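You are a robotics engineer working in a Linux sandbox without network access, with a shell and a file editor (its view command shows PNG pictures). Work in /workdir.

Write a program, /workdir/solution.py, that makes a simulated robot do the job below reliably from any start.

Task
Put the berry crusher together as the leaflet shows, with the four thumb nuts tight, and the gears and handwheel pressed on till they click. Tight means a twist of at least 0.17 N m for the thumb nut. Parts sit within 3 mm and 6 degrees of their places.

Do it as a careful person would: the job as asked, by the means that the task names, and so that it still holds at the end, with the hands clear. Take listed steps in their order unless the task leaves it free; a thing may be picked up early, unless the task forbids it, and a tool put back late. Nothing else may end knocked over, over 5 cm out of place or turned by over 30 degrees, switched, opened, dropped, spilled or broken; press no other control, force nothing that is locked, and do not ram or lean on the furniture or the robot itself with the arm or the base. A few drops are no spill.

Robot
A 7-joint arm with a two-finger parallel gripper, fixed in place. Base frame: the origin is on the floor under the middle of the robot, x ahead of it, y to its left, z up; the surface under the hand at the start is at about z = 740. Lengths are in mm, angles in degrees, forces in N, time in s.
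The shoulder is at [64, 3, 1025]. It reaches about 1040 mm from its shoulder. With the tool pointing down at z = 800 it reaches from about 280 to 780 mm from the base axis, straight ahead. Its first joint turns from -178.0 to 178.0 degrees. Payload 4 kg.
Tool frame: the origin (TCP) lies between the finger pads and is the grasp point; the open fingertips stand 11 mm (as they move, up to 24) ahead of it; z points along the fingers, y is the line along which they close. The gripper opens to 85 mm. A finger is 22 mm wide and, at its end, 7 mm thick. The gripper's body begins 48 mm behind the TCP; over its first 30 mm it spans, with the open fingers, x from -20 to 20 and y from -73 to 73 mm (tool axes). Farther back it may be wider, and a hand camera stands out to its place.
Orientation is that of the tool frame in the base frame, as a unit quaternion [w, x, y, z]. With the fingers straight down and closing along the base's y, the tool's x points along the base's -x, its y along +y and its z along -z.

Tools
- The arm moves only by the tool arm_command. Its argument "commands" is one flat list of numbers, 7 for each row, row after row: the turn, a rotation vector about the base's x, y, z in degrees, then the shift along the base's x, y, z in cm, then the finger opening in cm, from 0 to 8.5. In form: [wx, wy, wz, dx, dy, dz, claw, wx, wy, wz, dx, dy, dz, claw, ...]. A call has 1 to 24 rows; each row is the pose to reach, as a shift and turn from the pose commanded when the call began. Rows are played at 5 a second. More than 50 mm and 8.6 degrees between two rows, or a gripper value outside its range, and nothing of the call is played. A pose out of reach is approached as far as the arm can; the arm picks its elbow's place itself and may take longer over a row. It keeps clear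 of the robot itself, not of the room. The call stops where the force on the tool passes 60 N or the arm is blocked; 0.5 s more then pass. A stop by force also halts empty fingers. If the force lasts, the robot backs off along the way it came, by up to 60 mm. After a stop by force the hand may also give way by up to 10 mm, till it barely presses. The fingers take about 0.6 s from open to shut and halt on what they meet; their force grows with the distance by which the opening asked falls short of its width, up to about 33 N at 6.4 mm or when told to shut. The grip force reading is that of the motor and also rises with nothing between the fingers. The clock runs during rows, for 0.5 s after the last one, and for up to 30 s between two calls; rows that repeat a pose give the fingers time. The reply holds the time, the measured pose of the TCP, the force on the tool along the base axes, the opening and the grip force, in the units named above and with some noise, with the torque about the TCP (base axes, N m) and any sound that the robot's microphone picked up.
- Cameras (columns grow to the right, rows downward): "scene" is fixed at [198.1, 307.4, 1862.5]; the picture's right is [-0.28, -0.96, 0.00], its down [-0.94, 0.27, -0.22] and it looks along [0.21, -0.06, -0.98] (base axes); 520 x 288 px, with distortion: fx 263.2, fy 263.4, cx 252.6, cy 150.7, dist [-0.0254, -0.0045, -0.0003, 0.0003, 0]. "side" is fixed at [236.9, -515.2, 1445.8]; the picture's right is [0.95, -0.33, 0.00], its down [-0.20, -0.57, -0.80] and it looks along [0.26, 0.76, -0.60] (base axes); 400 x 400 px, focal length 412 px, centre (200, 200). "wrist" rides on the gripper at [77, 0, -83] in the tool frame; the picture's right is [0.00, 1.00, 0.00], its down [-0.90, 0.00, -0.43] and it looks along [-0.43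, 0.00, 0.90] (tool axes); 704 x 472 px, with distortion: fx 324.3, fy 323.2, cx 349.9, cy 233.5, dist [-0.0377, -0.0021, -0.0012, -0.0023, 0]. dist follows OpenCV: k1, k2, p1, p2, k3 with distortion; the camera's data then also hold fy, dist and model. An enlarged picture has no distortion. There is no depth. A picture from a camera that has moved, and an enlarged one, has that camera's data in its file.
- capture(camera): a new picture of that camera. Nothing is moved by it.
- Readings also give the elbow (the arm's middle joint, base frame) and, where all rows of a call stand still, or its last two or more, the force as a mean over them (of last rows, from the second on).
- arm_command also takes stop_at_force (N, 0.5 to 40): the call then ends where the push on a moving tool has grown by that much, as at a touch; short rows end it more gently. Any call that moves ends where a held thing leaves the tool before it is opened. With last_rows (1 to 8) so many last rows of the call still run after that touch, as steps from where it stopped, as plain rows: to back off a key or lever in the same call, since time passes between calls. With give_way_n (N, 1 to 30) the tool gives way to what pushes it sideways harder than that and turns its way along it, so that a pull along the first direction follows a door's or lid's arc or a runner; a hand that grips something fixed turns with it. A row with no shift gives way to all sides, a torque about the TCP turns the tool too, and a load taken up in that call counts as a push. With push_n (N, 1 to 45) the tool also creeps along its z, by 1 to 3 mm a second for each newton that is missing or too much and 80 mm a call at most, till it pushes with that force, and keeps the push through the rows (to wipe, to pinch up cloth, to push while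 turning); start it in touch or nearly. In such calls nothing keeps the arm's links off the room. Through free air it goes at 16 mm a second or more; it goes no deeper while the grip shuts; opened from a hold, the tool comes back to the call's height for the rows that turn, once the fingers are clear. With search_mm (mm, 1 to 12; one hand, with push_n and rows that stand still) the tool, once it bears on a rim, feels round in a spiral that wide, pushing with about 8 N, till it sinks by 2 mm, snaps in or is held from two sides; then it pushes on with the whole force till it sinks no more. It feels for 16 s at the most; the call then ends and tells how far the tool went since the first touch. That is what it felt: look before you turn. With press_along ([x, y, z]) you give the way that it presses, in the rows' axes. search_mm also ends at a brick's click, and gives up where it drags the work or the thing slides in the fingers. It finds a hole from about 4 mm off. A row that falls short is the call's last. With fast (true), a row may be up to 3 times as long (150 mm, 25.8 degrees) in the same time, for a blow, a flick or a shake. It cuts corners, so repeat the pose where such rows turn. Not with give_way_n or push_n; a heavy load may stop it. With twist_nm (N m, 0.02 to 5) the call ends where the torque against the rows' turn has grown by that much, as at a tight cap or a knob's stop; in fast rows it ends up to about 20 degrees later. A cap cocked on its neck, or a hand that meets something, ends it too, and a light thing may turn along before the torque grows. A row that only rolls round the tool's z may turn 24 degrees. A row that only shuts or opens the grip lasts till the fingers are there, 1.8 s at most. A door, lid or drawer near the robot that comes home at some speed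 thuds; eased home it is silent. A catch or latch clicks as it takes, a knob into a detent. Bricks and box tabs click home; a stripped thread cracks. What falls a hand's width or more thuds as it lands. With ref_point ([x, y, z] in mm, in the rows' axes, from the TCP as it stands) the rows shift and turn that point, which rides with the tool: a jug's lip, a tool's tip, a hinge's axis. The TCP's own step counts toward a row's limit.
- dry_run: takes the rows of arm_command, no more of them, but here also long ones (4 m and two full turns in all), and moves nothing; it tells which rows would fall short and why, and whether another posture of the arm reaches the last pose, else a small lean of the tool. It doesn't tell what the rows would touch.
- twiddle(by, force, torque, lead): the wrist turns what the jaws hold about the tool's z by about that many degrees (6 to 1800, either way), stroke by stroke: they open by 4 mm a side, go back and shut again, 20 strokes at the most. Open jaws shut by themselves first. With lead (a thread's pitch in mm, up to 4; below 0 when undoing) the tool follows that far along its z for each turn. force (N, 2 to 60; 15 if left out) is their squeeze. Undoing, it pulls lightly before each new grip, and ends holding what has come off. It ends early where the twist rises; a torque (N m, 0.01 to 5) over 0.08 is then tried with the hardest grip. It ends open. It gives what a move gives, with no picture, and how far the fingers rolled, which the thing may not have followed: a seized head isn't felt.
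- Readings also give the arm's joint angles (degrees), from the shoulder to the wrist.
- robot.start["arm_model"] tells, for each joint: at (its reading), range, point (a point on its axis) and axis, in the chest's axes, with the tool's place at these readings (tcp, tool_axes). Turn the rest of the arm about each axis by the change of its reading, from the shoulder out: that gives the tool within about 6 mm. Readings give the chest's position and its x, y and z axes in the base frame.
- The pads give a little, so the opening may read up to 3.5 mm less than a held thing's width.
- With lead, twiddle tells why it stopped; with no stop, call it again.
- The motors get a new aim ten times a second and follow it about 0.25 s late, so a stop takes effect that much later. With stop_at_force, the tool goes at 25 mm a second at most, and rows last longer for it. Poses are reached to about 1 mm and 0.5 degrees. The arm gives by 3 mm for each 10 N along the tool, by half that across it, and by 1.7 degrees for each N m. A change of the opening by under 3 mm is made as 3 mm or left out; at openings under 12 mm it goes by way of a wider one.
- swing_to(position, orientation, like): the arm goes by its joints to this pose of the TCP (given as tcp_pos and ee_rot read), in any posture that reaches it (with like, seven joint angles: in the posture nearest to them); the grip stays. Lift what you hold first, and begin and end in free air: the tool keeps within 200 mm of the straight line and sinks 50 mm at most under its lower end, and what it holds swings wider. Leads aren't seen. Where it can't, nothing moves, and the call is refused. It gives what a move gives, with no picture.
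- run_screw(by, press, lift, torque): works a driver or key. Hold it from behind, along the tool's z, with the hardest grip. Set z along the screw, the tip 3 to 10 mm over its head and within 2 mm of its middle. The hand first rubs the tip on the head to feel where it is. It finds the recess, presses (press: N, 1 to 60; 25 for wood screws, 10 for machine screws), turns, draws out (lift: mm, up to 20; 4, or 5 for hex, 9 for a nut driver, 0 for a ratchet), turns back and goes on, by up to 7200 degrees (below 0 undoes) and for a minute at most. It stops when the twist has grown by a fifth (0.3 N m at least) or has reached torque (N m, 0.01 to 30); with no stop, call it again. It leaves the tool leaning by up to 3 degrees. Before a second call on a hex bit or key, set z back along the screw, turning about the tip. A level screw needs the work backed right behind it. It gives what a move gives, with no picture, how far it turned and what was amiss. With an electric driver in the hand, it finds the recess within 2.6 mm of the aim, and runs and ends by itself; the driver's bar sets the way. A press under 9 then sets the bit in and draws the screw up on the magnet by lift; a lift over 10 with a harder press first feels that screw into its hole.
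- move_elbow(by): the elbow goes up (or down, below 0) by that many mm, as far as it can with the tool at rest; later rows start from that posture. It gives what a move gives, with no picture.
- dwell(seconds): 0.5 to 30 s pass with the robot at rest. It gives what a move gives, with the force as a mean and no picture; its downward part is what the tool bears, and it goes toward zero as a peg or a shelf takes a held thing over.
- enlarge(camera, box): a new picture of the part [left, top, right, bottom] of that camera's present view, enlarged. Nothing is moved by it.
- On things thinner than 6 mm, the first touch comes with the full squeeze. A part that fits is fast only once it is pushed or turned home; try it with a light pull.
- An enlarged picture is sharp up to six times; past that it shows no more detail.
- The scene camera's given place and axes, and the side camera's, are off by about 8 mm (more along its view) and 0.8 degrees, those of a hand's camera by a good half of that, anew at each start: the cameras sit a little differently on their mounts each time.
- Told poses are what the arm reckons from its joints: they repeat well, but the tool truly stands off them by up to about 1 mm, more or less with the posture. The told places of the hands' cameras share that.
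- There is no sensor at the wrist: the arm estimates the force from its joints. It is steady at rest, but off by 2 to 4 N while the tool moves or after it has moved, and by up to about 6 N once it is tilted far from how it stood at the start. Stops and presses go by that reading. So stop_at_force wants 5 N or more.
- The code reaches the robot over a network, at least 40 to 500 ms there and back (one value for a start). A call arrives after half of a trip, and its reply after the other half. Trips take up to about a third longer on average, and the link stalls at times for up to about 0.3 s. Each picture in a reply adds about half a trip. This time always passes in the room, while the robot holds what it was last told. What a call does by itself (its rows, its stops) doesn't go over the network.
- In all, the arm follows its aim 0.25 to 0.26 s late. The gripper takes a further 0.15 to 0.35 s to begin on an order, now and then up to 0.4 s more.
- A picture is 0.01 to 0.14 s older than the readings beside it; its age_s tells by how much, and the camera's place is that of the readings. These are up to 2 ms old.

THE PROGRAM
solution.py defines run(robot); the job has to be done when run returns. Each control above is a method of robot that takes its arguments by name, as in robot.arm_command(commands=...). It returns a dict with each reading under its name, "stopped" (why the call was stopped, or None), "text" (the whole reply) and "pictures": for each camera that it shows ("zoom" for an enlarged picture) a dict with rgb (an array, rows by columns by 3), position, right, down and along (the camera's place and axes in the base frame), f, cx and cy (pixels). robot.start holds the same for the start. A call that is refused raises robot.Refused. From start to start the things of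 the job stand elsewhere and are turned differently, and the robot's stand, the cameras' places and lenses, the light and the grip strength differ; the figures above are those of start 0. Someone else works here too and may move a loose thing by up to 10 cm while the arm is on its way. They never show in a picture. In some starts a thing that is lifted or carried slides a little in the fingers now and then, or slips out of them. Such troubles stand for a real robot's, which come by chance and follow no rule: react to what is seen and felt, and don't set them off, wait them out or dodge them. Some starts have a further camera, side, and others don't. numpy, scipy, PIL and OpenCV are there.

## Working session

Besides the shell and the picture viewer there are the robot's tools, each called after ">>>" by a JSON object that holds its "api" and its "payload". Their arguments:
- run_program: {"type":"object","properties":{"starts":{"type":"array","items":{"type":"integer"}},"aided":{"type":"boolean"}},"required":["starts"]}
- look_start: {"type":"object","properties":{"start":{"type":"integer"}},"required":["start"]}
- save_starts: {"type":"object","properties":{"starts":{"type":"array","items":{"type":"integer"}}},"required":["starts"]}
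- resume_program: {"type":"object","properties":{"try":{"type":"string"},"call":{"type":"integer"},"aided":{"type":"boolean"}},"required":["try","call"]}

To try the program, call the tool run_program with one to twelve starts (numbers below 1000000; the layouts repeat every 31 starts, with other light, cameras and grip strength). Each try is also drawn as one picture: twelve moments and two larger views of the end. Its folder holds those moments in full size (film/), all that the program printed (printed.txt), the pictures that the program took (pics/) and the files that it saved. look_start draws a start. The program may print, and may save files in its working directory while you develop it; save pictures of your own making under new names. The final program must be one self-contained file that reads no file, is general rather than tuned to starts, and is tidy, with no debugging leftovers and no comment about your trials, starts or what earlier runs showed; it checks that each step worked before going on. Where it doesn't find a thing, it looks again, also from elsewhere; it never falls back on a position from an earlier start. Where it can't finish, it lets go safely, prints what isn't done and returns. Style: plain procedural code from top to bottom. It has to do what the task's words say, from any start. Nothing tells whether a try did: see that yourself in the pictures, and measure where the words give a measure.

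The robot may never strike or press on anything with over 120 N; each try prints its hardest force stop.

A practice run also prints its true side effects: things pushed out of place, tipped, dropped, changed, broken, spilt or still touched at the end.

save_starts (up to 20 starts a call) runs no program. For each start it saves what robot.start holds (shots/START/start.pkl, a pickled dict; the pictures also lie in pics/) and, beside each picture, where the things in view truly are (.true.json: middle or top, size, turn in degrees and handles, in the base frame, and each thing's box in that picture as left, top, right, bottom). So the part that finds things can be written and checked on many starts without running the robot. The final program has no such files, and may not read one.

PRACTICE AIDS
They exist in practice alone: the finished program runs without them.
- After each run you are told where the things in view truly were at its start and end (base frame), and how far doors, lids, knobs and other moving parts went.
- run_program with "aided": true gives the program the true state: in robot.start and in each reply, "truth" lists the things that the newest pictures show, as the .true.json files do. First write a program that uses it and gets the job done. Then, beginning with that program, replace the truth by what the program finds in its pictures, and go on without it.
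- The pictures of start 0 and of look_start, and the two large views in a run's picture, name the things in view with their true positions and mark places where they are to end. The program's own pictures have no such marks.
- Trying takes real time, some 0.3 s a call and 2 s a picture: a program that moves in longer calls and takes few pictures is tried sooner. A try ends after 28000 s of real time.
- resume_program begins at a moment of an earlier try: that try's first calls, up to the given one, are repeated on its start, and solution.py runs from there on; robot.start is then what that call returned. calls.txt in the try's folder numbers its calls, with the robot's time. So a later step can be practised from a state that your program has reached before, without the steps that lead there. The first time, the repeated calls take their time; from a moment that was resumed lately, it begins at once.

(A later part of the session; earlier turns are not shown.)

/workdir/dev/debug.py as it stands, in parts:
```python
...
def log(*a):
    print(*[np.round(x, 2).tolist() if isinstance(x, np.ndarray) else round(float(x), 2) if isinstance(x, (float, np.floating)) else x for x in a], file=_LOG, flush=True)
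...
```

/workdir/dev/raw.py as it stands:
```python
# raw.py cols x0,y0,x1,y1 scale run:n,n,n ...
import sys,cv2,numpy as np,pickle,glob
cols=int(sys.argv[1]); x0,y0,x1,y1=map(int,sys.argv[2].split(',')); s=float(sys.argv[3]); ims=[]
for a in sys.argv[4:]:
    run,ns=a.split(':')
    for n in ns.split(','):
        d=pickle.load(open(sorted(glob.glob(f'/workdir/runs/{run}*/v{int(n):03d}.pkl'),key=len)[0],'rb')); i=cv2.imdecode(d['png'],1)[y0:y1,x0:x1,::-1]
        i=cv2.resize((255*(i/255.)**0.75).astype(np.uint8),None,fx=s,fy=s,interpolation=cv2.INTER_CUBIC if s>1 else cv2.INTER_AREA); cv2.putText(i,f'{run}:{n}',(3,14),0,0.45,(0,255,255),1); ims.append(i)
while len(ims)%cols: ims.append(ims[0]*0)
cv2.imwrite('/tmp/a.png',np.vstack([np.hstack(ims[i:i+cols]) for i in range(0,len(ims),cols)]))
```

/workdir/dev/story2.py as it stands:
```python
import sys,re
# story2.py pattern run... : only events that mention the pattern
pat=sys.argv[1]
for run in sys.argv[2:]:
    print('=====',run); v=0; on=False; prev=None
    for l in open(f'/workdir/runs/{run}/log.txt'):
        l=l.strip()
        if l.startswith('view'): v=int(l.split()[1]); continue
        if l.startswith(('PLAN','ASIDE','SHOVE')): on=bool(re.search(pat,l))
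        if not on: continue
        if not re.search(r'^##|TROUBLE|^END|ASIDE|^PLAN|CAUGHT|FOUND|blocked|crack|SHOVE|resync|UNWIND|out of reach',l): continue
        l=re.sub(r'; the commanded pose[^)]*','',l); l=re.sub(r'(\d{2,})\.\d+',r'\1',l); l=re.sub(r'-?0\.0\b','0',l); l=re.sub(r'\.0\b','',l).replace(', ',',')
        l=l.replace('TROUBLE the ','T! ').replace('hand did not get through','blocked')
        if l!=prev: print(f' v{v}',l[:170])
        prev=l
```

View /workdir/runs/023_start62/film.png

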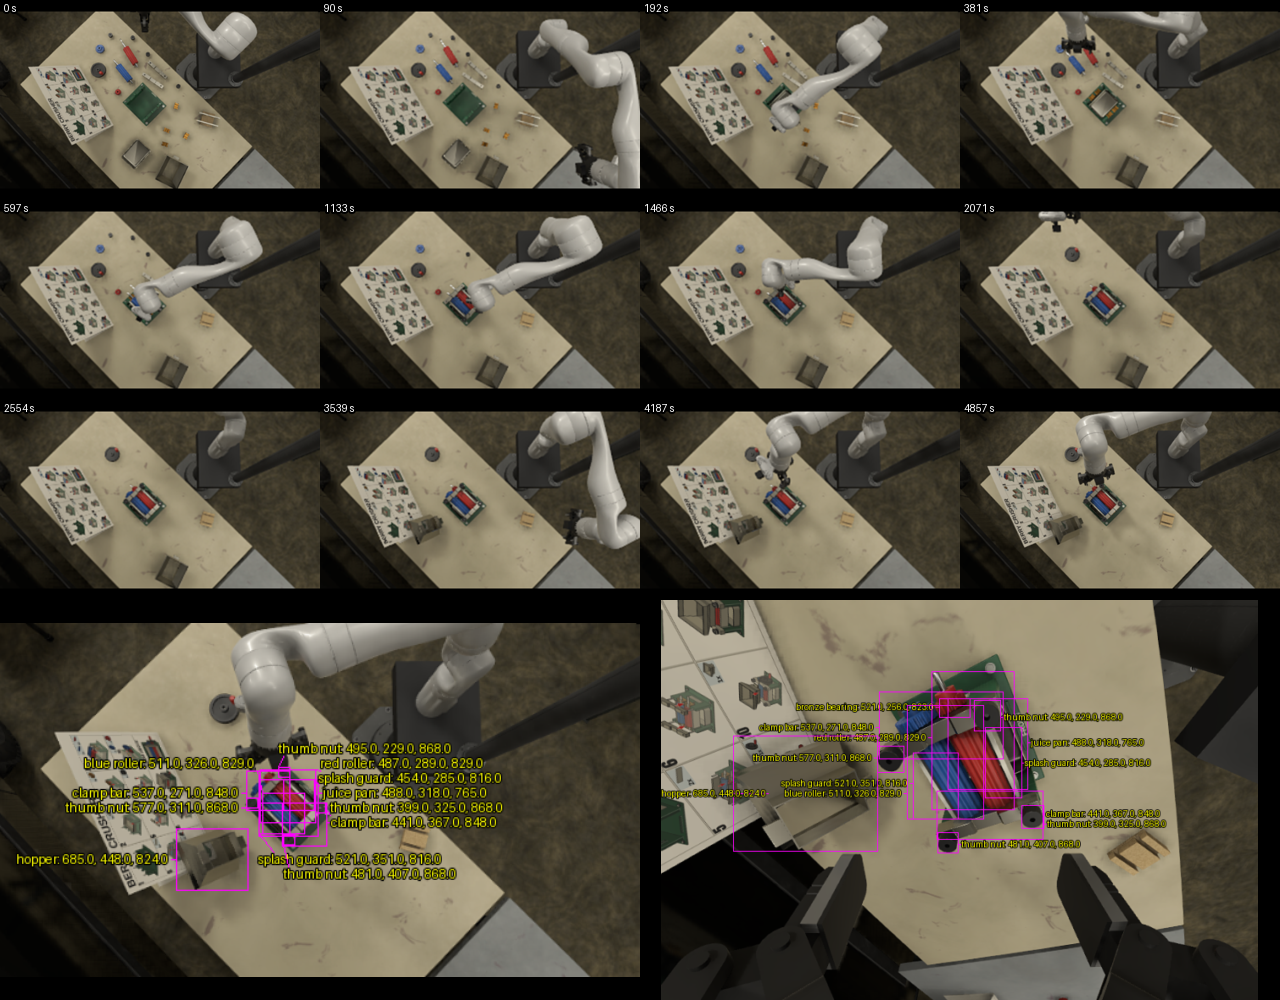

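```bash
cd /workdir; python3 dev/story2.py hopper 023_start62 023_start64 023_start66 023_start68 023_start69 023_start71 | cut -c1-150
```

```text
===== 023_start62
 v354 PLAN hopper 0 23 0 [0,0,-1] [[0,0,-1],[-71,0,205]]
 v354 UNWIND [53,33,-112,93,37,103,32] 383
 v358 ## DROP hopper natural [0.39,0.17,158] 22 26
 v358 TROUBLE injected 16 [-71,-0.85,251]
 v358 UNWIND [16,45,-69,58,42,99,-26] 330
 v377 FOUND hopper [-156,120,76] [-1,0,-0.07] 0.85
 v377 PLAN hopper -55 23 3.53 [0,0,-1] [[0.82,0,-0.57],[-13,64,204]]
 v381 ## DROP hopper natural [-14,-15,195] 17 32
 v381 TROUBLE injected 16 [-91,67,206]
 v426 UNWIND [7.1,38,-74,75,47,90,64] 330
 v453 FOUND hopper [-5.62,23,183] [0.09,0.23,-0.97] 0.48
 v453 SHOVE hopper (array([-135,  98, 145]),array([ 51,-30,  0.        ]))
 v498 UNWIND [7.3,37,-73,75,46,89,65] 330
 v525 ## FAILED hopper a hopper was not found
 v525 END hopper rss 312
===== 023_start64
 v471 PLAN hopper 0 23 0 [0,0,-1] [[0,0,-1],[0,-64,205]]
 v475 ## DROP hopper natural [-156,81,162] 20 31
 v475 TROUBLE injected 16 [-120,28,254]
 v478 FOUND hopper [-230,23,51] [0,-0.91,0.41] 0.8
 v478 PLAN hopper 0 23 1.33 [0,0,-1] [[0,0,-1],[0,-64,205]]
 v482 ## DROP hopper natural [-69,8.11,185] 15 23
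 v482 TROUBLE injected 16 [-69,-49,282]
 v501 FOUND hopper [-240,94,76] [-1,0,-0.08] 0.82
 v501 SHOVE hopper (array([-134, 123,  25]),array([-86,-23 ,  0.        ]))
 v504 FOUND hopper [-315,75,73] [-1,0,-0.08] 0.81
 v504 SHOVE hopper None
 v504 T! hopper cannot be reached 85 [-294,46,265]
 v507 FOUND hopper [-315,76,76] [-1,0,-0.08] 0.8
 v507 SHOVE hopper (array([-465,  76 ,  25]),array([ 5.99999997e+01,-6.35281784e-03, 0.00000000e+00]))
 v510 FOUND hopper [-315,75,74] [-1,0,-0.08] 0.79
 v510 SHOVE hopper None
 v510 T! hopper cannot be reached 85 [-282,50,265]
 v513 FOUND hopper [-314,76,74] [-1,0,-0.08] 0.8
 v513 SHOVE hopper None
 v513 T! hopper cannot be reached 85 [-283,49,266]
 v516 FOUND hopper [-315,75,73] [-1,0,-0.08] 0.8
 v516 SHOVE hopper None
 v516 T! hopper cannot be reached 85 [-282,50,265]
 v517 UNWIND [45,48,-69,51,57,98,72] 330
 v519 FOUND hopper [-315,76,76] [-1,0,-0.08] 0.8
 v519 SHOVE hopper (array([-465,  76 ,  25]),array([ 5.99999997e+01,-6.35281784e-03, 0.00000000e+00]))
 v522 FOUND hopper [-315,75,74] [-1,0,-0.08] 0.81
 v522 SHOVE hopper None
 v522 T! hopper cannot be reached 85 [-282,50,265]
 v525 FOUND hopper [-315,75,74] [-1,0,-0.08] 0.8
 v525 SHOVE hopper None
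 v525 T! hopper cannot be reached 85 [-282,49,266]
 v528 FOUND hopper [-315,76,74] [-1,0,-0.08] 0.81
 v528 SHOVE hopper None
 v528 T! hopper cannot be reached 85 [-283,50,266]
 v531 FOUND hopper [-315,75,76] [-1,0,-0.08] 0.8
 v531 SHOVE hopper (array([-465,  75,  25]),array([ 5.99999997e+01,-6.35281784e-03, 0.00000000e+00]))
 v534 FOUND hopper [-315,75,74] [-1,0,-0.08] 0.79
 v534 SHOVE hopper None
 v534 T! hopper cannot be reached 85 [-282,49,264]
 v534 ## FAILED hopper the hopper cannot be reached
 v534 END hopper rss 317
===== 023_start66
 v364 PLAN hopper 0 23 0 [0,0,-1] [[0,0,-1],[0,64,205]]
 v364 UNWIND [56,31,-108,89,34,103,31] 394
 v368 ## DROP hopper natural [-184,79,90] 17 35
 v368 TROUBLE injected 16 [-245,102,184]
 v369 UNWIND [30,47,-73,58,57,97,68] 328
 v371 FOUND hopper [-270,102,51] [0,-0.91,0.42] 0.77
 v371 PLAN hopper -45 23 1.8 [0,0,-1] [[0,0.71,-0.71],[-71,-11,206]]
 v375 ## DROP hopper natural [-73,59,166] 32 42
 v375 TROUBLE injected 16 [-138,31,262]
 v378 FOUND hopper [-27,192,76] [-1,0,-0.07] 0.73
 v378 SHOVE hopper (array([-172  , 153,  25]),array([28, 7.79510645, 0.        ]))
 v381 FOUND hopper [-32,190,76] [-1,0,-0.07] 0.85
 v381 SHOVE hopper (array([-177, 151 ,  25]),array([28, 7.79510645, 0.        ]))
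 v384 FOUND hopper [-37,188,75] [-1,0,-0.07] 0.85
 v384 SHOVE hopper (array([-181, 149,  25]),array([28, 7.79510645, 0.        ]))
 v387 FOUND hopper [-41,186,76] [-1,0,-0.07] 0.85
 v387 SHOVE hopper (array([103,147, 25]),array([-115,  30,   0.        ]))
 v390 FOUND hopper [-41,186,75] [-1,0,-0.07] 0.8
 v390 SHOVE hopper (array([103,147, 25]),array([-115,  30,   0.        ]))
 v390 resync False [-0.82,-1.83,-2.38] [-0.2,-1.2,0.3]
 v393 FOUND hopper [-41,186,76] [-1,0,-0.07] 0.78
 v393 SHOVE hopper (array([103,147, 25]),array([-115,  30,   0.        ]))
 v396 FOUND hopper [-41,186,75] [-1,0,-0.07] 0.79
 v396 SHOVE hopper (array([103,147, 25]),array([-115,  30,   0.        ]))
 v399 FOUND hopper [-41,186,75] [-1,0,-0.07] 0.78
 v399 SHOVE hopper (array([103  ,147 , 25]),array([-115,  30,   0.        ]))
 v402 FOUND hopper [-41,186,76] [-1,0,-0.07] 0.79
 v402 SHOVE hopper (array([103,147, 25 ]),array([-115,  30,   0.        ]))
 v404 UNWIND [55,52,70,36,-56,98,18] 329
 v405 FOUND hopper [-41,186,75] [-1,0,-0.07] 0.77
 v405 SHOVE hopper (array([103 ,147, 25]),array([-115,  30,   0.        ]))
 v408 FOUND hopper [-41,186,76] [-1,0,-0.07] 0.81
 v408 SHOVE hopper (array([103,147, 25]),array([-115,  30,   0.        ]))
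 v411 FOUND hopper [-41,185,76] [-1,0,-0.07] 0.8
 v411 SHOVE hopper (array([103,147, 25]),array([-115,  30,   0.        ]))
 v411 ## FAILED hopper the hopper cannot be brought upright
 v411 END hopper rss 313
===== 023_start68
 v382 PLAN hopper -55 23 2.2 [0,0,-1] [[0,0.82,-0.57],[-71,-13,204]]
 v382 UNWIND [30,17,-104,93,22,93,46] 387
 v386 ## DROP hopper natural [-0.39,0.63,170] 29 30
 v386 TROUBLE injected 16 [-71,-14,262]
 v409 UNWIND [-3.4,43,-78,70,53,94,63] 330
 v458 FOUND hopper [-4.72,88,129] [0.05,-0.01,1] 0.51
 v458 PLAN hopper 0 23 0 [0,0,-1] [[0,0,-1],[0,-64,205]]
 v459 T! hopper is not where it was 23 [58,81,248]
 v494 UNWIND [56,30,-69,80,28,87,48] 329
 v531 ## FAILED hopper a hopper was not found
 v531 END hopper rss 313
===== 023_start69
 v365 PLAN hopper 25 23 1 [0,0,-1] [[0.42,0,-0.91],[-6.14,-64,208]]
 v365 UNWIND [42,27,-108,90,30,102,31] 400
 v369 T! blocked (stopped in row 4: the held thing left the tool) 0 [-262,66,136]
 v369 UNWIND [31,61,-73,20,81,92,137] 328
 v372 FOUND hopper [-313,66,44] [0,0,1] 0.85
 v372 PLAN hopper 25 23 1 [0,0,-1] [[0.42,0,-0.91],[-6.14,-64,208]]
 v376 ## DROP hopper natural [0.72,-0.46,170] 20 22
 v376 TROUBLE injected 16 [-6.04,-64,266]
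 v448 FOUND hopper [-15,10,185] [0.01,0.08,1] 0.56
 v448 PLAN hopper 0 23 0 [0,0,-1] [[0,0,-1],[0,-64,205]]
 v452 T! hopper is not in the fingers 0 [-4.54,-49,239]
 v455 FOUND hopper [-20,11,162] [0.08,-0.01,1] 0.82
 v455 PLAN hopper 0 23 0 [0,0,-1] [[0,0,-1],[0,-64,205]]
 v459 ## DROP hopper natural [-0.26,-0.19,170] 5 6
 v459 TROUBLE injected 16 [-0.84,-64,263]
 v489 UNWIND [-29,31,-69,80,29,87,48] 330
 v531 ## FAILED hopper a hopper was not found
 v531 END hopper rss 313
===== 023_start71
 v261 PLAN hopper 0 23 0 [0,0,-1] [[0,0,-1],[-71,0,205]]
 v265 ## DROP hopper natural [-128,82,157] 14 24
 v265 TROUBLE injected 16 [-185,39,250]
 v268 FOUND hopper [-181,87,44] [0,0,1] 0.83
 v268 PLAN hopper 0 23 0 [0,0,-1] [[0,0,-1],[0,-64,205]]
 v272 ## DROP hopper natural [-14,13,159] 12 17
 v272 TROUBLE injected 16 [-9.9,-51,251]
 v272 UNWIND [1.8,43,-78,70,42,97,69] 330
 v344 FOUND hopper [-116,-15,50] [-0.06,-0.16,0.99] 0.46
 v344 PLAN hopper 0 23 0 [0,0,-1] [[0,0,-1],[0,-64,205]]
 v344 resync False [-1.7,1.4,5.2] [-0.1,-2.1,11]
 v344 resync True [-2.1,1.6,5] [-0.6,-1.8,11]
 v344 resync False [-2.1,2.1,4.9] [-4.2,-1.5,17]
 v345 T! hopper is not where it was 23 [-141,24,182]
 v345 resync False [4.84,-4.42,-10] [1.7,0.4,-0.1]
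 v345 resync True [4.84,-4.42,-10] [1.7,0.5,-0.1]
 v417 ## FAILED hopper a hopper was not found
 v417 END hopper rss 313
```

```bash
cd /workdir; python3 dev/story2.py pan 023_start64 023_start65 023_start67 023_start71 | cut -c1-150; python3 dev/story2.py guard 023_start65 | cut -c1-200 | head -40
```

```text
===== 023_start64
 v19 PLAN pan 0 23 0 [0,0,-1] [[0,0,-1],[0,68,49]]
 v23 ## DROP pan natural [2.23,0.16,162] 24 35
 v23 TROUBLE injected 16 [-43,51,206]
 v95 FOUND pan [-17,-6.2,182] [-0.99,0.04,0.1] 0.54
 v95 ASIDE pan -25 23 1 [0,0,-1] [[0.3,0.3,-0.91],[-185,-2.71,44]]
 v96 T! pan is not where it was 23 [-123,-36,223]
 v135 UNWIND [70,37,-72,74,46,89,65] 330
 v157 UNWIND [72,41,-73,69,50,92,65] 330
 v160 UNWIND [69,40,-77,74,50,91,63] 330
 v168 FOUND pan [-20,-4.62,174] [-1,0.02,0] 0.55
 v168 ASIDE pan -35 23 1.4 [0,0,-1] [[0.41,0.41,-0.82],[-187,-4.69,43]]
 v169 T! pan is not where it was 23 [-125,-31,223]
 v189 UNWIND [70,42,-78,72,52,94,62] 329
 v203 UNWIND [47,31,-70,80,29,88,47] 329
 v241 FOUND pan [-21,-3.74,173] [-1,0.03,0] 0.53
 v241 ASIDE pan -35 23 1.4 [0,0,-1] [[0.41,0.41,-0.82],[-187,-4.69,43]]
 v242 T! pan is not where it was 23 [-126,-30,219]
 v245 FOUND pan [-2.92,17,118] [-0.01,0,1] 0.85
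 v245 PLAN pan 0 23 0 [0,0,-1] [[0,0,-1],[0,-68,49]]
 v254 ## OK pan
===== 023_start65
 v19 PLAN pan 8 23 0.32 [0,0,-1] [[0.14,0,-0.99],[-1.69,68,51]]
 v23 T! blocked (stopped in row 4: the held thing left the tool) 0 [-300,148,86]
 v26 FOUND pan [-240,161,20] [0.01,0.01,1] 0.89
 v26 PLAN pan 8 23 0.32 [0,0,-1] [[0.14,0,-0.99],[-1.69,68,51]]
===== 023_start67
 v19 PLAN pan 0 23 0 [0,0,-1] [[0,0,-1],[0,68,49]]
 v23 ## DROP pan natural [-21,1.5,161] 18 31
 v23 TROUBLE injected 16 [-81,36,206]
 v95 ## FAILED pan a pan was not found
 v95 END pan rss 313
===== 023_start71
 v19 PLAN pan 0 23 0 [0,0,-1] [[0,0,-1],[0,68,49]]
 v23 T! blocked (stopped in row 4: the held thing left the tool) 0 [-65,171,85]
 v26 FOUND pan [-59,232,21] [0,0,1] 0.86
 v26 PLAN pan 0 23 0 [0,0,-1] [[0,0,-1],[0,68,49]]
 v30 ## DROP pan natural [16,17,161] 26 34
 v30 TROUBLE injected 16 [-6.82,82,206]
 v55 FOUND pan [-0.12,21,30] [0,-0.05,1] 0.91
 v55 PLAN pan 0 23 0 [0,0,-1] [[0,0,-1],[0,68,49]]
 v59 resync False [0.5,-3.78,-4.5] [3.7,-3.4,-11]
 v59 resync True [0.5,-3.78,-4.4] [3.6,-3.4,-11]
 v59 resync False [2,1.32,5.4] [2.7,-4.7,-2.7]
 v59 resync False [-0.56,3.32,4.25] [1.4,-1.6,-1.3]
 v59 resync True [-0.56,3.32,4.35] [1.4,-1.5,-1.3]
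 v62 T! pan lies badly in the fingers 2.8 [10,68,162]
 v64 PLAN pan 0 23 0 [0,0,-1] [[0,0,-1],[0,68,49]]
 v73 ## OK pan
===== 023_start65
 v100 PLAN guard 0 25 0 [0,0,-1] [[0,0,-1],[0,47,132]]
 v104 >> 299 arm_command out of reach,approached as far as the arm can: row 2 (row 2: joint 6,7 at its end (1 is at the shoulder); short by 17 mm and 7 degrees)
 v104 T! blocked (out of reach) 6.1 [-143,-4.75,202]
 v104 >> 301 arm_command out of reach,approached as far as the arm can: row 5 (row 5: joint 6,7 at its end (1 is at the shoulder); short by 6 mm and 0 degrees)
 v104 >> 302 arm_command out of reach,approached as far as the arm can: row 4 (row 4: joint 6,7 at its end (1 is at the shoulder); short by 7 mm and 1 degrees)
 v104 T! blocked (out of reach) 6.1 [-151,-6.77,157]
 v104 >> 304 arm_command out of reach,approached as far as the arm can: row 8 (row 8: joint 6,7 at its end (1 is at the shoulder); short by 6 mm and 0 degrees)
 v104 >> 305 arm_command out of reach,approached as far as the arm can: row 5 (row 5: joint 7 at its end (1 is at the shoulder); short by 7 mm and 2 degrees)
 v104 T! blocked (out of reach) 6.1 [-158,-10,98]
 v104 >> 308 arm_command out of reach,approached as far as the arm can: row 3 (row 3: joint 7 at its end (1 is at the shoulder); short by 14 mm and 2 degrees)
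 v104 T! blocked (out of reach) 6.1 [-159,-11,89]
 v104 >> 311 arm_command out of reach,approached as far as the arm can: row 3 (row 3: joint 7 at its end (1 is at the shoulder); short by 15 mm and 2 degrees)
 v104 T! blocked (out of reach) 6.1 [-159,-10,93]
 v104 >> 314 arm_command out of reach,approached as far as the arm can: row 3 (row 3: joint 7 at its end (1 is at the shoulder); short by 15 mm and 2 degrees)
 v104 T! blocked (out of reach) 6.1 [-159,-11,98]
 v104 >> 317 arm_command out of reach,approached as far as the arm can: row 1 (row 1: joint 6,7 at its end (1 is at the shoulder); short by 18 mm and 0 degrees)
 v104 T! blocked (out of reach) 6.1 [-158,-12,131]
 v104 >> 320 arm_command out of reach,approached as far as the arm can: row 4 (row 4: joint 7 at its end (1 is at the shoulder); short by 14 mm and 2 degrees)
 v104 T! blocked (out of reach) 6.1 [-160,-12,100]
 v104 >> 323 arm_command out of reach,approached as far as the arm can: row 3 (row 3: joint 7 at its end (1 is at the shoulder); short by 13 mm and 2 degrees)
 v104 T! blocked (out of reach) 6.1 [-161,-12,92]
 v104 >> 326 arm_command out of reach,approached as far as the arm can: row 3 (row 3: joint 7 at its end (1 is at the shoulder); short by 12 mm and 2 degrees)
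 v104 T! blocked (out of reach) 6.1 [-162,-14,95]
 v104 >> 329 arm_command out of reach,approached as far as the arm can: row 3 (row 3: joint 7 at its end (1 is at the shoulder); short by 13 mm and 2 degrees)
 v104 T! blocked (out of reach) 6.1 [-164,-13,87]
 v104 >> 332 arm_command out of reach,approached as far as the arm can: row 3 (row 3: joint 7 at its end (1 is at the shoulder); short by 17 mm and 3 degrees)
 v104 T! blocked (out of reach) 6.1 [-163,-14,91]
 v104 >> 335 arm_command out of reach,approached as far as the arm can: row 3 (row 3: joint 7 at its end (1 is at the shoulder); short by 17 mm and 3 degrees)
 v104 T! blocked (out of reach) 6.1 [-164,-14,95]
 v104 >> 338 arm_command out of reach,approached as far as the arm can: row 3 (row 3: joint 7 at its end (1 is at the shoulder); short by 17 mm and 3 degrees)
 v104 T! blocked (out of reach) 6.1 [-163,-14,99]
 v104 ## FAILED guard the blocked (out of reach)
 v104 END guard rss 312
 v104 >> 341 arm_command out of reach,approached as far as the arm can: row 3 (row 3: joint 7 at its end (1 is at the shoulder); short by 12 mm and 2 degrees)
 v104 >> 344 arm_command out of reach,approached as far as the arm can: row 4 (row 4: joint 6,7 at its end (1 is at the shoulder); short by 40 mm and 0 degrees)
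```

```bash
cd /workdir; python3 dev/raw.py 6 0,0,704,472 0.36 023_start64:24,25,26 023_start67:24,25,26 023_start71:31,32,33 023_start62:359,360,361,382,383,384 023_start68:387,388,389 023_start69:377,378,379 023_start71:273,274,275 023_start64:483,484,485 023_start62:186,187,188 023_start66:209,210,211; grep -n -B1 -A3 '## DROP' runs/023_start63/log.txt runs/023_start70/log.txt runs/023_start68/log.txt runs/023_start69/log.txt | grep -E 'DROP|view' | cut -c1-120
```

```text
runs/023_start63/log.txt:214:## DROP blue roller natural [-0.48, 21.13, 149.48] 18 19
runs/023_start63/log.txt-216-   view 75 call 216
runs/023_start63/log.txt-217-   view 76 call 218
runs/023_start70/log.txt:253:## DROP red roller natural [0.26, -21.38, 147.59] 24 26
runs/023_start70/log.txt-255-   view 82 call 236
runs/023_start70/log.txt-256-   view 83 call 238
runs/023_start68/log.txt:666:## DROP wheel natural [153.85, -21.26, 89.17] 23 24
runs/023_start68/log.txt-668-   view 214 call 689
runs/023_start68/log.txt-669-   view 215 call 691
runs/023_start68/log.txt:923:## DROP hopper natural [-0.39, 0.63, 170.8] 29 30
runs/023_start68/log.txt-925-   view 387 call 1144
runs/023_start68/log.txt-926-   view 388 call 1146
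runs/023_start69/log.txt:638:## DROP wheel natural [151.27, -23.52, 84.56] 33 38
runs/023_start69/log.txt-641-   view 203 call 635
runs/023_start69/log.txt:656:## DROP wheel natural [151.11, -23.37, 109.27] 30 35
runs/023_start69/log.txt-659-   view 210 call 657
runs/023_start69/log.txt:915:## DROP hopper natural [0.72, -0.46, 170.67] 20 22
runs/023_start69/log.txt-917-   view 377 call 1100
runs/023_start69/log.txt-918-   view 378 call 1102
runs/023_start69/log.txt:1068:## DROP hopper natural [-0.26, -0.19, 170.98] 5 6
runs/023_start69/log.txt-1070-   view 460 call 1295
runs/023_start69/log.txt-1071-   view 461 call 1297
```

View /tmp/a.png

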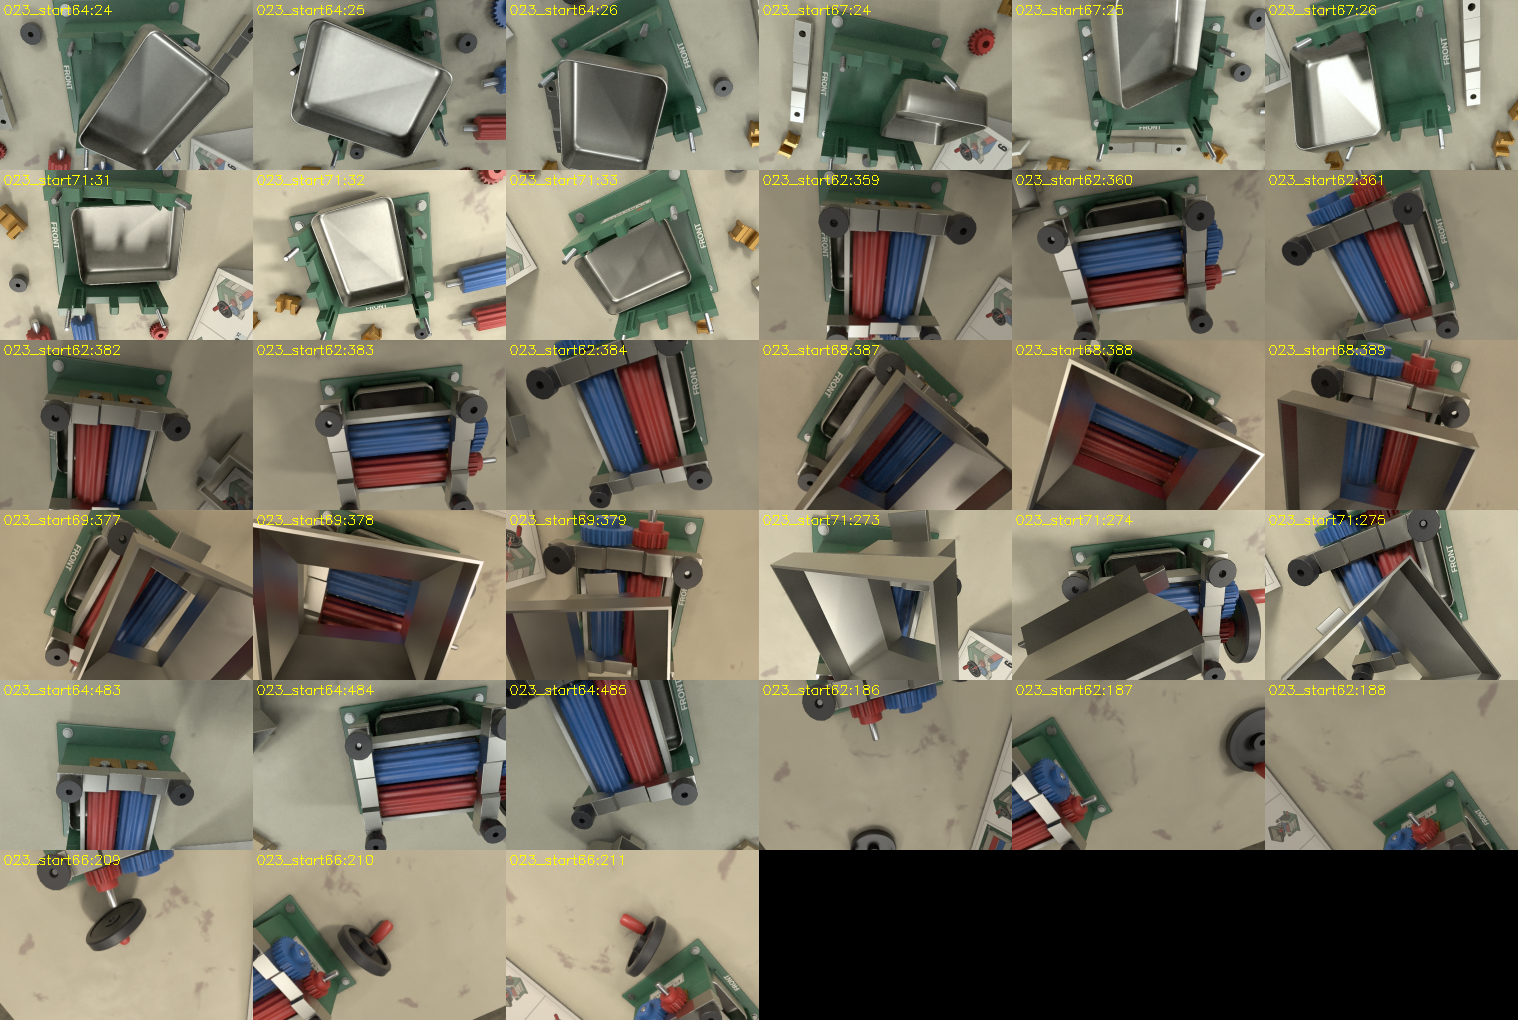

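```bash
cd /workdir; python3 - <<'EOF'
import glob,re,cv2
print(cv2.__version__, hasattr(cv2,'createLineSegmentDetector'))
for f in sorted(glob.glob('runs/0[12]*/log.txt')):
    L=open(f).read().split('\n'); part=None; calls={}
    try:
        for l in open(f.replace('log.txt','calls.txt')):
            p=l.split()
            if p and p[0].isdigit(): calls[int(p[0])]=float(p[1])
    except Exception: pass
    last=0
    for i,l in enumerate(L):
        if l.startswith(('PLAN','ASIDE')): part=' '.join(l.split()[1:3])
        m=re.match(r'\s+view \d+ call (\d+)',l)
        if m and i and any('closed' in x for x in L[max(0,i-1):i]): last=int(m[1])
        if 'left the tool' in l and l.strip().startswith('>>'):
            c=int(l.split()[1]); nxt=next((x for x in L[i:i+4] if x.startswith('TROUBLE')),'')
            print(f[5:-8],part,'row',re.search(r'row (\d+)',l)[1],'calls after grip',c-last,'t',round(calls.get(c,0)-calls.get(last,0),1),nxt[nxt.find('['):])
EOF
```

```text
4.12.0 True
011_start0 bearing 0 row 14 calls after grip 2 t 4.9 )
018_start0 bearing 0 row 5 calls after grip 2 t 3.0 [-269.66, -24.17, 188.52]
019_start32 bearing 0 row 9 calls after grip 2 t 4.3 [-123.58, 12.23, 188.62]
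019_start43 bearing 0 row 13 calls after grip 2 t 4.7 [-200.43, -58.84, 189.87]
019_start43 bearing 0 row 5 calls after grip 2 t 3.2 [-179.95, -154.78, 187.67]
020_start43 bearing 0 row 13 calls after grip 2 t 5.2 [-147.2, -19.52, 132.67]
020_start43 bearing 0 row 6 calls after grip 2 t 3.7 [-107.79, 7.44, 176.57]
021_start8 guard 0 row 12 calls after grip 2 t 5.7 
021_start8 bar 45 row 4 calls after grip 1 t 2.0 [-87.31, -158.11, 66.56]
021_start8 bar 45 row 4 calls after grip 2 t 4.7 [-22.04, -158.4, 138.36]
022_start0 guard 0 row 12 calls after grip 2 t 5.1 [-244.09, -63.79, 83.96]
022_start0 guard 0 row 4 calls after grip 1 t 1.4 [-270.9, -88.18, 88.46]
022_start32 bearing 0 row 5 calls after grip 2 t 3.9 [224.5, -147.58, 91.44]
022_start33 bar 0 row 4 calls after grip 1 t 1.7 [0.6, -185.26, 67.15]
022_start33 red gear row 16 calls after grip 2 t 7.0 [117.69, -112.52, 164.45]
022_start36 guard 0 row 4 calls after grip 1 t 1.3 [-271.37, -109.03, 93.48]
022_start40 guard 0 row 11 calls after grip 2 t 4.6 [-202.57, -36.69, 81.84]
022_start40 blue gear row 16 calls after grip 2 t 5.9 [166.35, 37.94, 106.84]
022_start42 nut 0 row 7 calls after grip 3 t 7.6 
022_start43 bearing 0 row 7 calls after grip 2 t 4.0 [6.57, -141.85, 73.8]
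022_start43 bearing 0 row 4 calls after grip 2 t 3.2 [-159.14, -21.32, 110.5]
022_start43 blue gear row 11 calls after grip 2 t 5.0 [184.95, 19.8, 111.3]
022_start43 wheel 22 row 13 calls after grip 2 t 5.9 [293.14, -23.41, 82.8]
022_start43 wheel -22 row 19 calls after grip 2 t 6.0 [186.42, -19.72, 87.9]
022_start43 wheel 0 row 3 calls after grip 2 t 5.6 
022_start43 wheel 38 row 3 calls after grip 1 t 1.3 [161.12, 130.6, 81.2]
022_start43 wheel 0 row 3 calls after grip 2 t 6.7 
022_start43 wheel 0 row 3 calls after grip 2 t 6.6 
022_start43 wheel 0 row 3 calls after grip 2 t 5.6 
022_start43 wheel -22 row 3 calls after grip 2 t 6.8 
022_start8 hopper 0 row 3 calls after grip 25 t 48.4 [121.48, 8.39, 144.54]
023_start65 pan 8 row 4 calls after grip 1 t 1.9 [-300.02, 148.5, 86.27]
023_start68 bearing -32 row 19 calls after grip 2 t 7.1 [-2.08, 117.09, 111.88]
023_start69 blue roller row 4 calls after grip 1 t 1.6 [253.46, -49.53, 71.2]
023_start69 guard 0 row 9 calls after grip 2 t 4.6 [-182.94, -74.57, 141.1]
023_start69 hopper 25 row 4 calls after grip 1 t 18.6 [-262.45, 66.93, 136.0]
023_start71 pan 0 row 4 calls after grip 1 t 2.0 [-65.2, 171.52, 85.1]
023_start71 blue gear row 4 calls after grip 1 t 1.9 [284.84, 64.63, 78.7]
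023_start71 blue gear row 4 calls after grip 1 t 1.7 [285.56, 62.65, 78.3]
023_start71 wheel -30 row 4 calls after grip 2 t 4.0 [371.87, -28.67, 97.2]
023_start71 wheel -30 row 7 calls after grip 3 t 7.0 [271.99, -62.48, 92.0]
023_start71 wheel -22 row 9 calls after grip 2 t 5.7 [227.48, -51.22, 82.2]
```

```bash
cd /workdir; for a in 66:2 68:1 69:2; do s=${a%:*}; k=${a#*:}; n=$(grep -n '## DROP wheel' runs/023_start$s/log.txt | sed -n ${k}p | cut -d: -f1); sed -n "$n,$((n+12))p" runs/023_start$s/log.txt | cut -c1-200; done; grep -A12 '## DROP' runs/023_start63/log.txt runs/023_start70/log.txt -h | cut -c1-200; python3 dev/raw.py 6 0,0,704,472 0.36 023_start66:209,210,211 023_start68:214,215,216 023_start69:210,211,212 023_start63:75,76,77 023_start70:82,83,84
```

```text
## DROP wheel natural [154.3, -21.53, 83.18] 22 26
TROUBLE injected 36.9 [187.03, -26.25, 86.23]
   view 209 call 640
   view 210 call 642
   view 211 call 644
   locate wheel [156.0, -24.0, 69.0] [(-1, 0.32, [-1.0, -0.0, 0.0]), (-3, 0.31, [-1.0, -0.0, 0.0]), (-3, 0.3, [-1.0, 0.0, 0.0]), (-3, 0.3, [-1.0, 0.0, 0.0])]
   locate wheel [162.0, -25.0, 26.0] [(78, 0.58, [-1.0, -0.2, 0.0]), (75, 0.57, [-1.0, -0.1, 0.0]), (74, 0.57, [-1.0, -0.2, 0.0]), (72, 0.57, [-1.0, -0.2, 0.0])]
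   locate wheel [131.0, -33.0, 26.0] [(62, 0.56, [-1.0, 0.1, 0.0]), (55, 0.55, [-1.0, 0.1, 0.0]), (52, 0.54, [-1.0, 0.1, 0.0]), (52, 0.54, [-1.0, 0.1, 0.0])]
   locate wheel [181.0, -22.0, 83.0] [(75, 0.57, [-1.0, -0.2, 0.0]), (19, 0.46, [-1.0, -0.1, 0.0]), (0, 0.34, [-1.0, -0.0, -0.0]), (0, 0.33, [-1.0, -0.0, -0.0])]
   view 212 call 647
   view 213 call 649
   view 214 call 651
   view 215 call 653
## DROP wheel natural [153.85, -21.26, 89.17] 23 24
TROUBLE injected 37.2 [183.78, -21.21, 89.68]
   view 214 call 689
   view 215 call 691
   view 216 call 693
   locate wheel [181.0, -60.0, 122.0] [(-37, 0.17, [0.4, 0.3, -0.9]), (-38, 0.17, [0.4, 0.3, -0.8]), (-39, 0.17, [0.4, 0.3, -0.9]), (-43, 0.16, [0.6, -0.1, -0.8])]
   locate wheel [61.0, 82.0, 31.0] [(0, 0.35, [-0.3, 0.3, 0.9]), (0, 0.33, [-0.3, 0.0, 0.9]), (-1, 0.28, [0.0, -0.1, 1.0]), (-2, 0.26, [-0.3, -0.1, 0.9])]
   locate wheel [86.0, -125.0, 26.0] [(-15, 0.21, [-0.9, -0.4, -0.1]), (-17, 0.19, [-0.9, -0.4, -0.1]), (-17, 0.19, [-0.9, -0.4, -0.1]), (-22, 0.18, [-1.0, 0.1, -0.1])]
   locate wheel [326.0, -50.0, 26.0] [(-25, 0.14, [0.7, -0.0, -0.7]), (-25, 0.14, [0.8, -0.1, -0.6]), (-27, 0.14, [0.5, -0.1, -0.8]), (-34, 0.1, [0.4, -0.1, -0.9])]
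   locate wheel [180.0, -21.0, 89.0] [(-60, 0.15, [-1.0, -0.1, 0.1]), (-61, 0.15, [-1.0, -0.1, 0.1]), (-63, 0.14, [0.6, 0.3, -0.8]), (-63, 0.13, [0.5, -0.0, -0.9])]
   view 217 call 696
   view 218 call 698
   view 219 call 700
## DROP wheel natural [151.11, -23.37, 109.27] 30 35
TROUBLE injected 38.1 [184.36, -23.14, 112.6]
   >> 655 arm_command heard: thud
   view 210 call 657
   view 211 call 659
   view 212 call 661
   locate wheel [101.0, 96.0, 26.0] [(0, 0.35, [0.4, 0.1, -0.9]), (0, 0.34, [0.3, 0.1, -0.9]), (0, 0.34, [0.3, 0.1, -0.9]), (-1, 0.31, [0.3, 0.1, -0.9])]
   locate wheel [177.0, -23.0, 110.0] [(-21, 0.23, [0.7, -0.5, -0.5]), (-23, 0.22, [0.7, -0.2, -0.7]), (-24, 0.22, [0.7, 0.1, -0.7]), (-28, 0.21, [0.7, -0.1, -0.7])]
   view 213 call 664
   view 214 call 666
   view 215 call 668
   view 216 call 670
   view 217 call 672
## DROP blue roller natural [-0.48, 21.13, 149.48] 18 19
TROUBLE injected 52.8 [5.1, 25.55, 161.66]
   view 75 call 216
   view 76 call 218
   view 77 call 220
   there? bar 0.87
   there? red gear 0.88
   locate blue roller [10.0, 21.0, 148.0] [(1, 0.39, [-0.0, -0.1, 1.0]), (1, 0.39, [-0.0, -0.1, 1.0]), (0, 0.39, [-0.0, -0.0, 1.0]), (0, 0.38, [-0.0, -0.0, 1.0])]
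   view 78 call 223
   view 79 call 225
   view 80 call 227
   view 81 call 229
   view 82 call 231
--
## DROP red roller natural [0.26, -21.38, 147.59] 24 26
TROUBLE injected 52.8 [5.05, -30.54, 156.68]
   view 82 call 236
   view 83 call 238
   view 84 call 240
   there? bar 0.91
   there? bar 0.88
   there? red gear 0.76
   locate red roller [21.0, -21.0, 147.0] [(0, 0.38, [-0.0, -0.0, 1.0]), (0, 0.36, [-0.1, 0.1, 1.0]), (0, 0.36, [-0.1, 0.1, 1.0]), (0, 0.36, [-0.0, -0.1, 1.0])]
   view 85 call 243
   view 86 call 245
   view 87 call 247
   view 88 call 249
```

View /tmp/a.png

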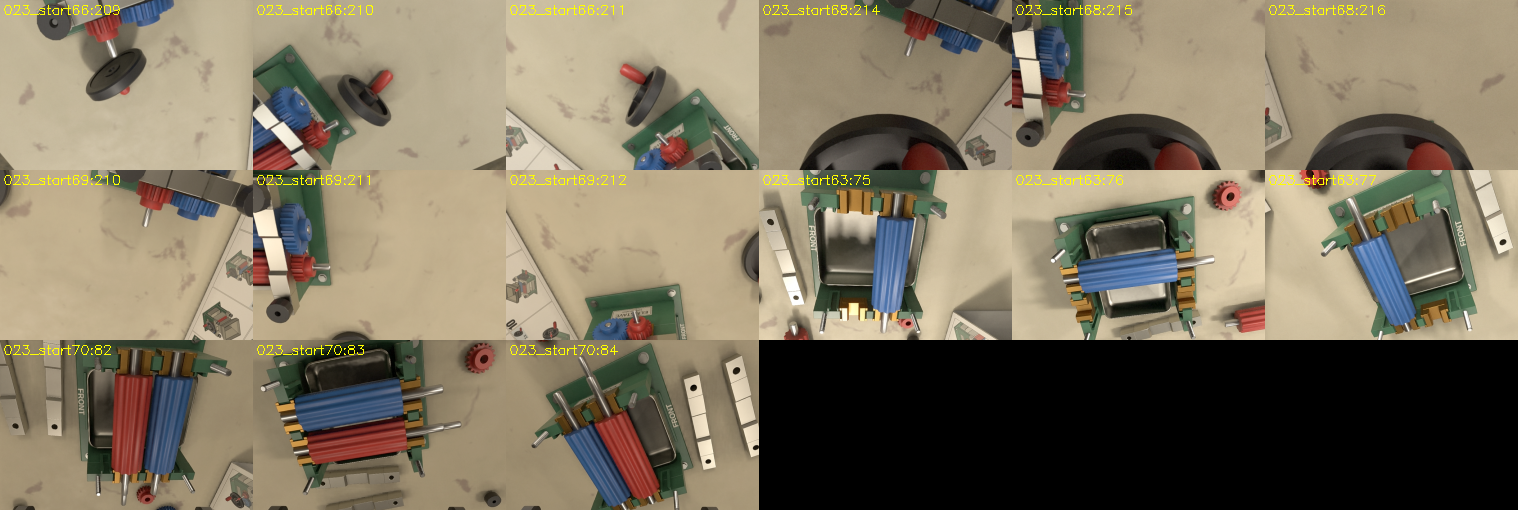

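```bash
cd /workdir; grep -A4 'SHOVE' runs/023_start66/log.txt | cut -c1-260 | sed -n '1,6p;19,30p'; grep -A4 'SHOVE' runs/023_start64/log.txt | cut -c1-260 | sed -n '1,18p'; grep -h twiddled runs/023_start*/log.txt | python3 -c "
import sys,re,numpy as np
R=np.array([[float(x) for x in re.findall(r'-?\d+\.?\d*',l)] for l in sys.stdin]); print(len(R)); print(np.abs(R).max(0)); print(np.percentile(np.abs(R),90,axis=0))"; grep -c resync runs/023_start*/log.txt; grep -h -B0 resync runs/023_start6[2369]/log.txt | head -20
```

```text
SHOVE hopper (array([-172.774202  ,  153.40379443,   25.71633757]), array([28.96957569,  7.79510645,  0.        ]))
   view 379 call 1098
   view 380 call 1100
   view 381 call 1102
   locate hopper [-38.0, 202.0, 77.0] [(122, 0.85, [-1.0, 0.0, -0.1]), (122, 0.85, [-1.0, 0.0, -0.1]), (122, 0.85, [-1.0, 0.0, -0.1]), (122, 0.85, [-1.0, 0.0, -0.1])]
--
SHOVE hopper (array([103.70254896, 147.33622465,  25.71113819]), array([-115.94376682,   30.93611054,    0.        ]))
   >> 1132 arm_command stopped in row 12: the force on the tool changed by as much as was asked; the commanded pose now lies on the row's line, as far along as the tool got
   view 388 call 1136
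   view 389 call 1138
   view 390 call 1140
--
SHOVE hopper (array([103.68394637, 147.36329764,  25.71109549]), array([-115.94376682,   30.93611054,    0.        ]))
   resync False [-0.82, -1.83, -2.38] [-0.2, -1.2, 0.3]
   >> 1145 arm_command stopped in row 12: the force on the tool changed by as much as was asked; the commanded pose now lies on the row's line, as far along as the tool got
   view 391 call 1149
   view 392 call 1151
--
SHOVE hopper (array([-134.54775878,  123.17033851,   25.71316589]), array([-86.93579022, -23.2845094 ,   0.        ]))
   view 502 call 1431
   view 503 call 1434
   view 504 call 1437
   locate hopper [-307.0, 97.0, 76.0] [(114, 0.81, [-1.0, 0.0, -0.1]), (114, 0.81, [-1.0, 0.0, -0.1]), (114, 0.81, [-1.0, 0.0, -0.1]), (113, 0.81, [-1.0, 0.0, -0.1])]
--
SHOVE hopper None
TROUBLE the hopper cannot be reached 85.0 [-294.95, 46.46, 265.4]
   view 505 call 1441
   view 506 call 1444
   view 507 call 1447
--
SHOVE hopper (array([-465.30393671,   76.0810223 ,   25.71342955]), array([ 5.99999997e+01, -6.35281784e-03,  0.00000000e+00]))
   >> 1450 arm_command stopped in row 12: the force on the tool changed by as much as was asked; the commanded pose now lies on the row's line, as far along as the tool got
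   view 508 call 1455
   view 509 call 1458
   view 510 call 1461
--
96
[ 1.4   0.9   3.56  3.4   2.9   2.2  37.7   3.85]
[ 0.8    0.6    2.41   2.6    1.9    1.5   37.5    1.865]
runs/023_start62/log.txt:0
runs/023_start63/log.txt:0
runs/023_start64/log.txt:0
runs/023_start65/log.txt:0
runs/023_start66/log.txt:1
runs/023_start67/log.txt:0
runs/023_start68/log.txt:0
runs/023_start69/log.txt:0
runs/023_start70/log.txt:0
runs/023_start71/log.txt:10
   resync False [-0.82, -1.83, -2.38] [-0.2, -1.2, 0.3]
```

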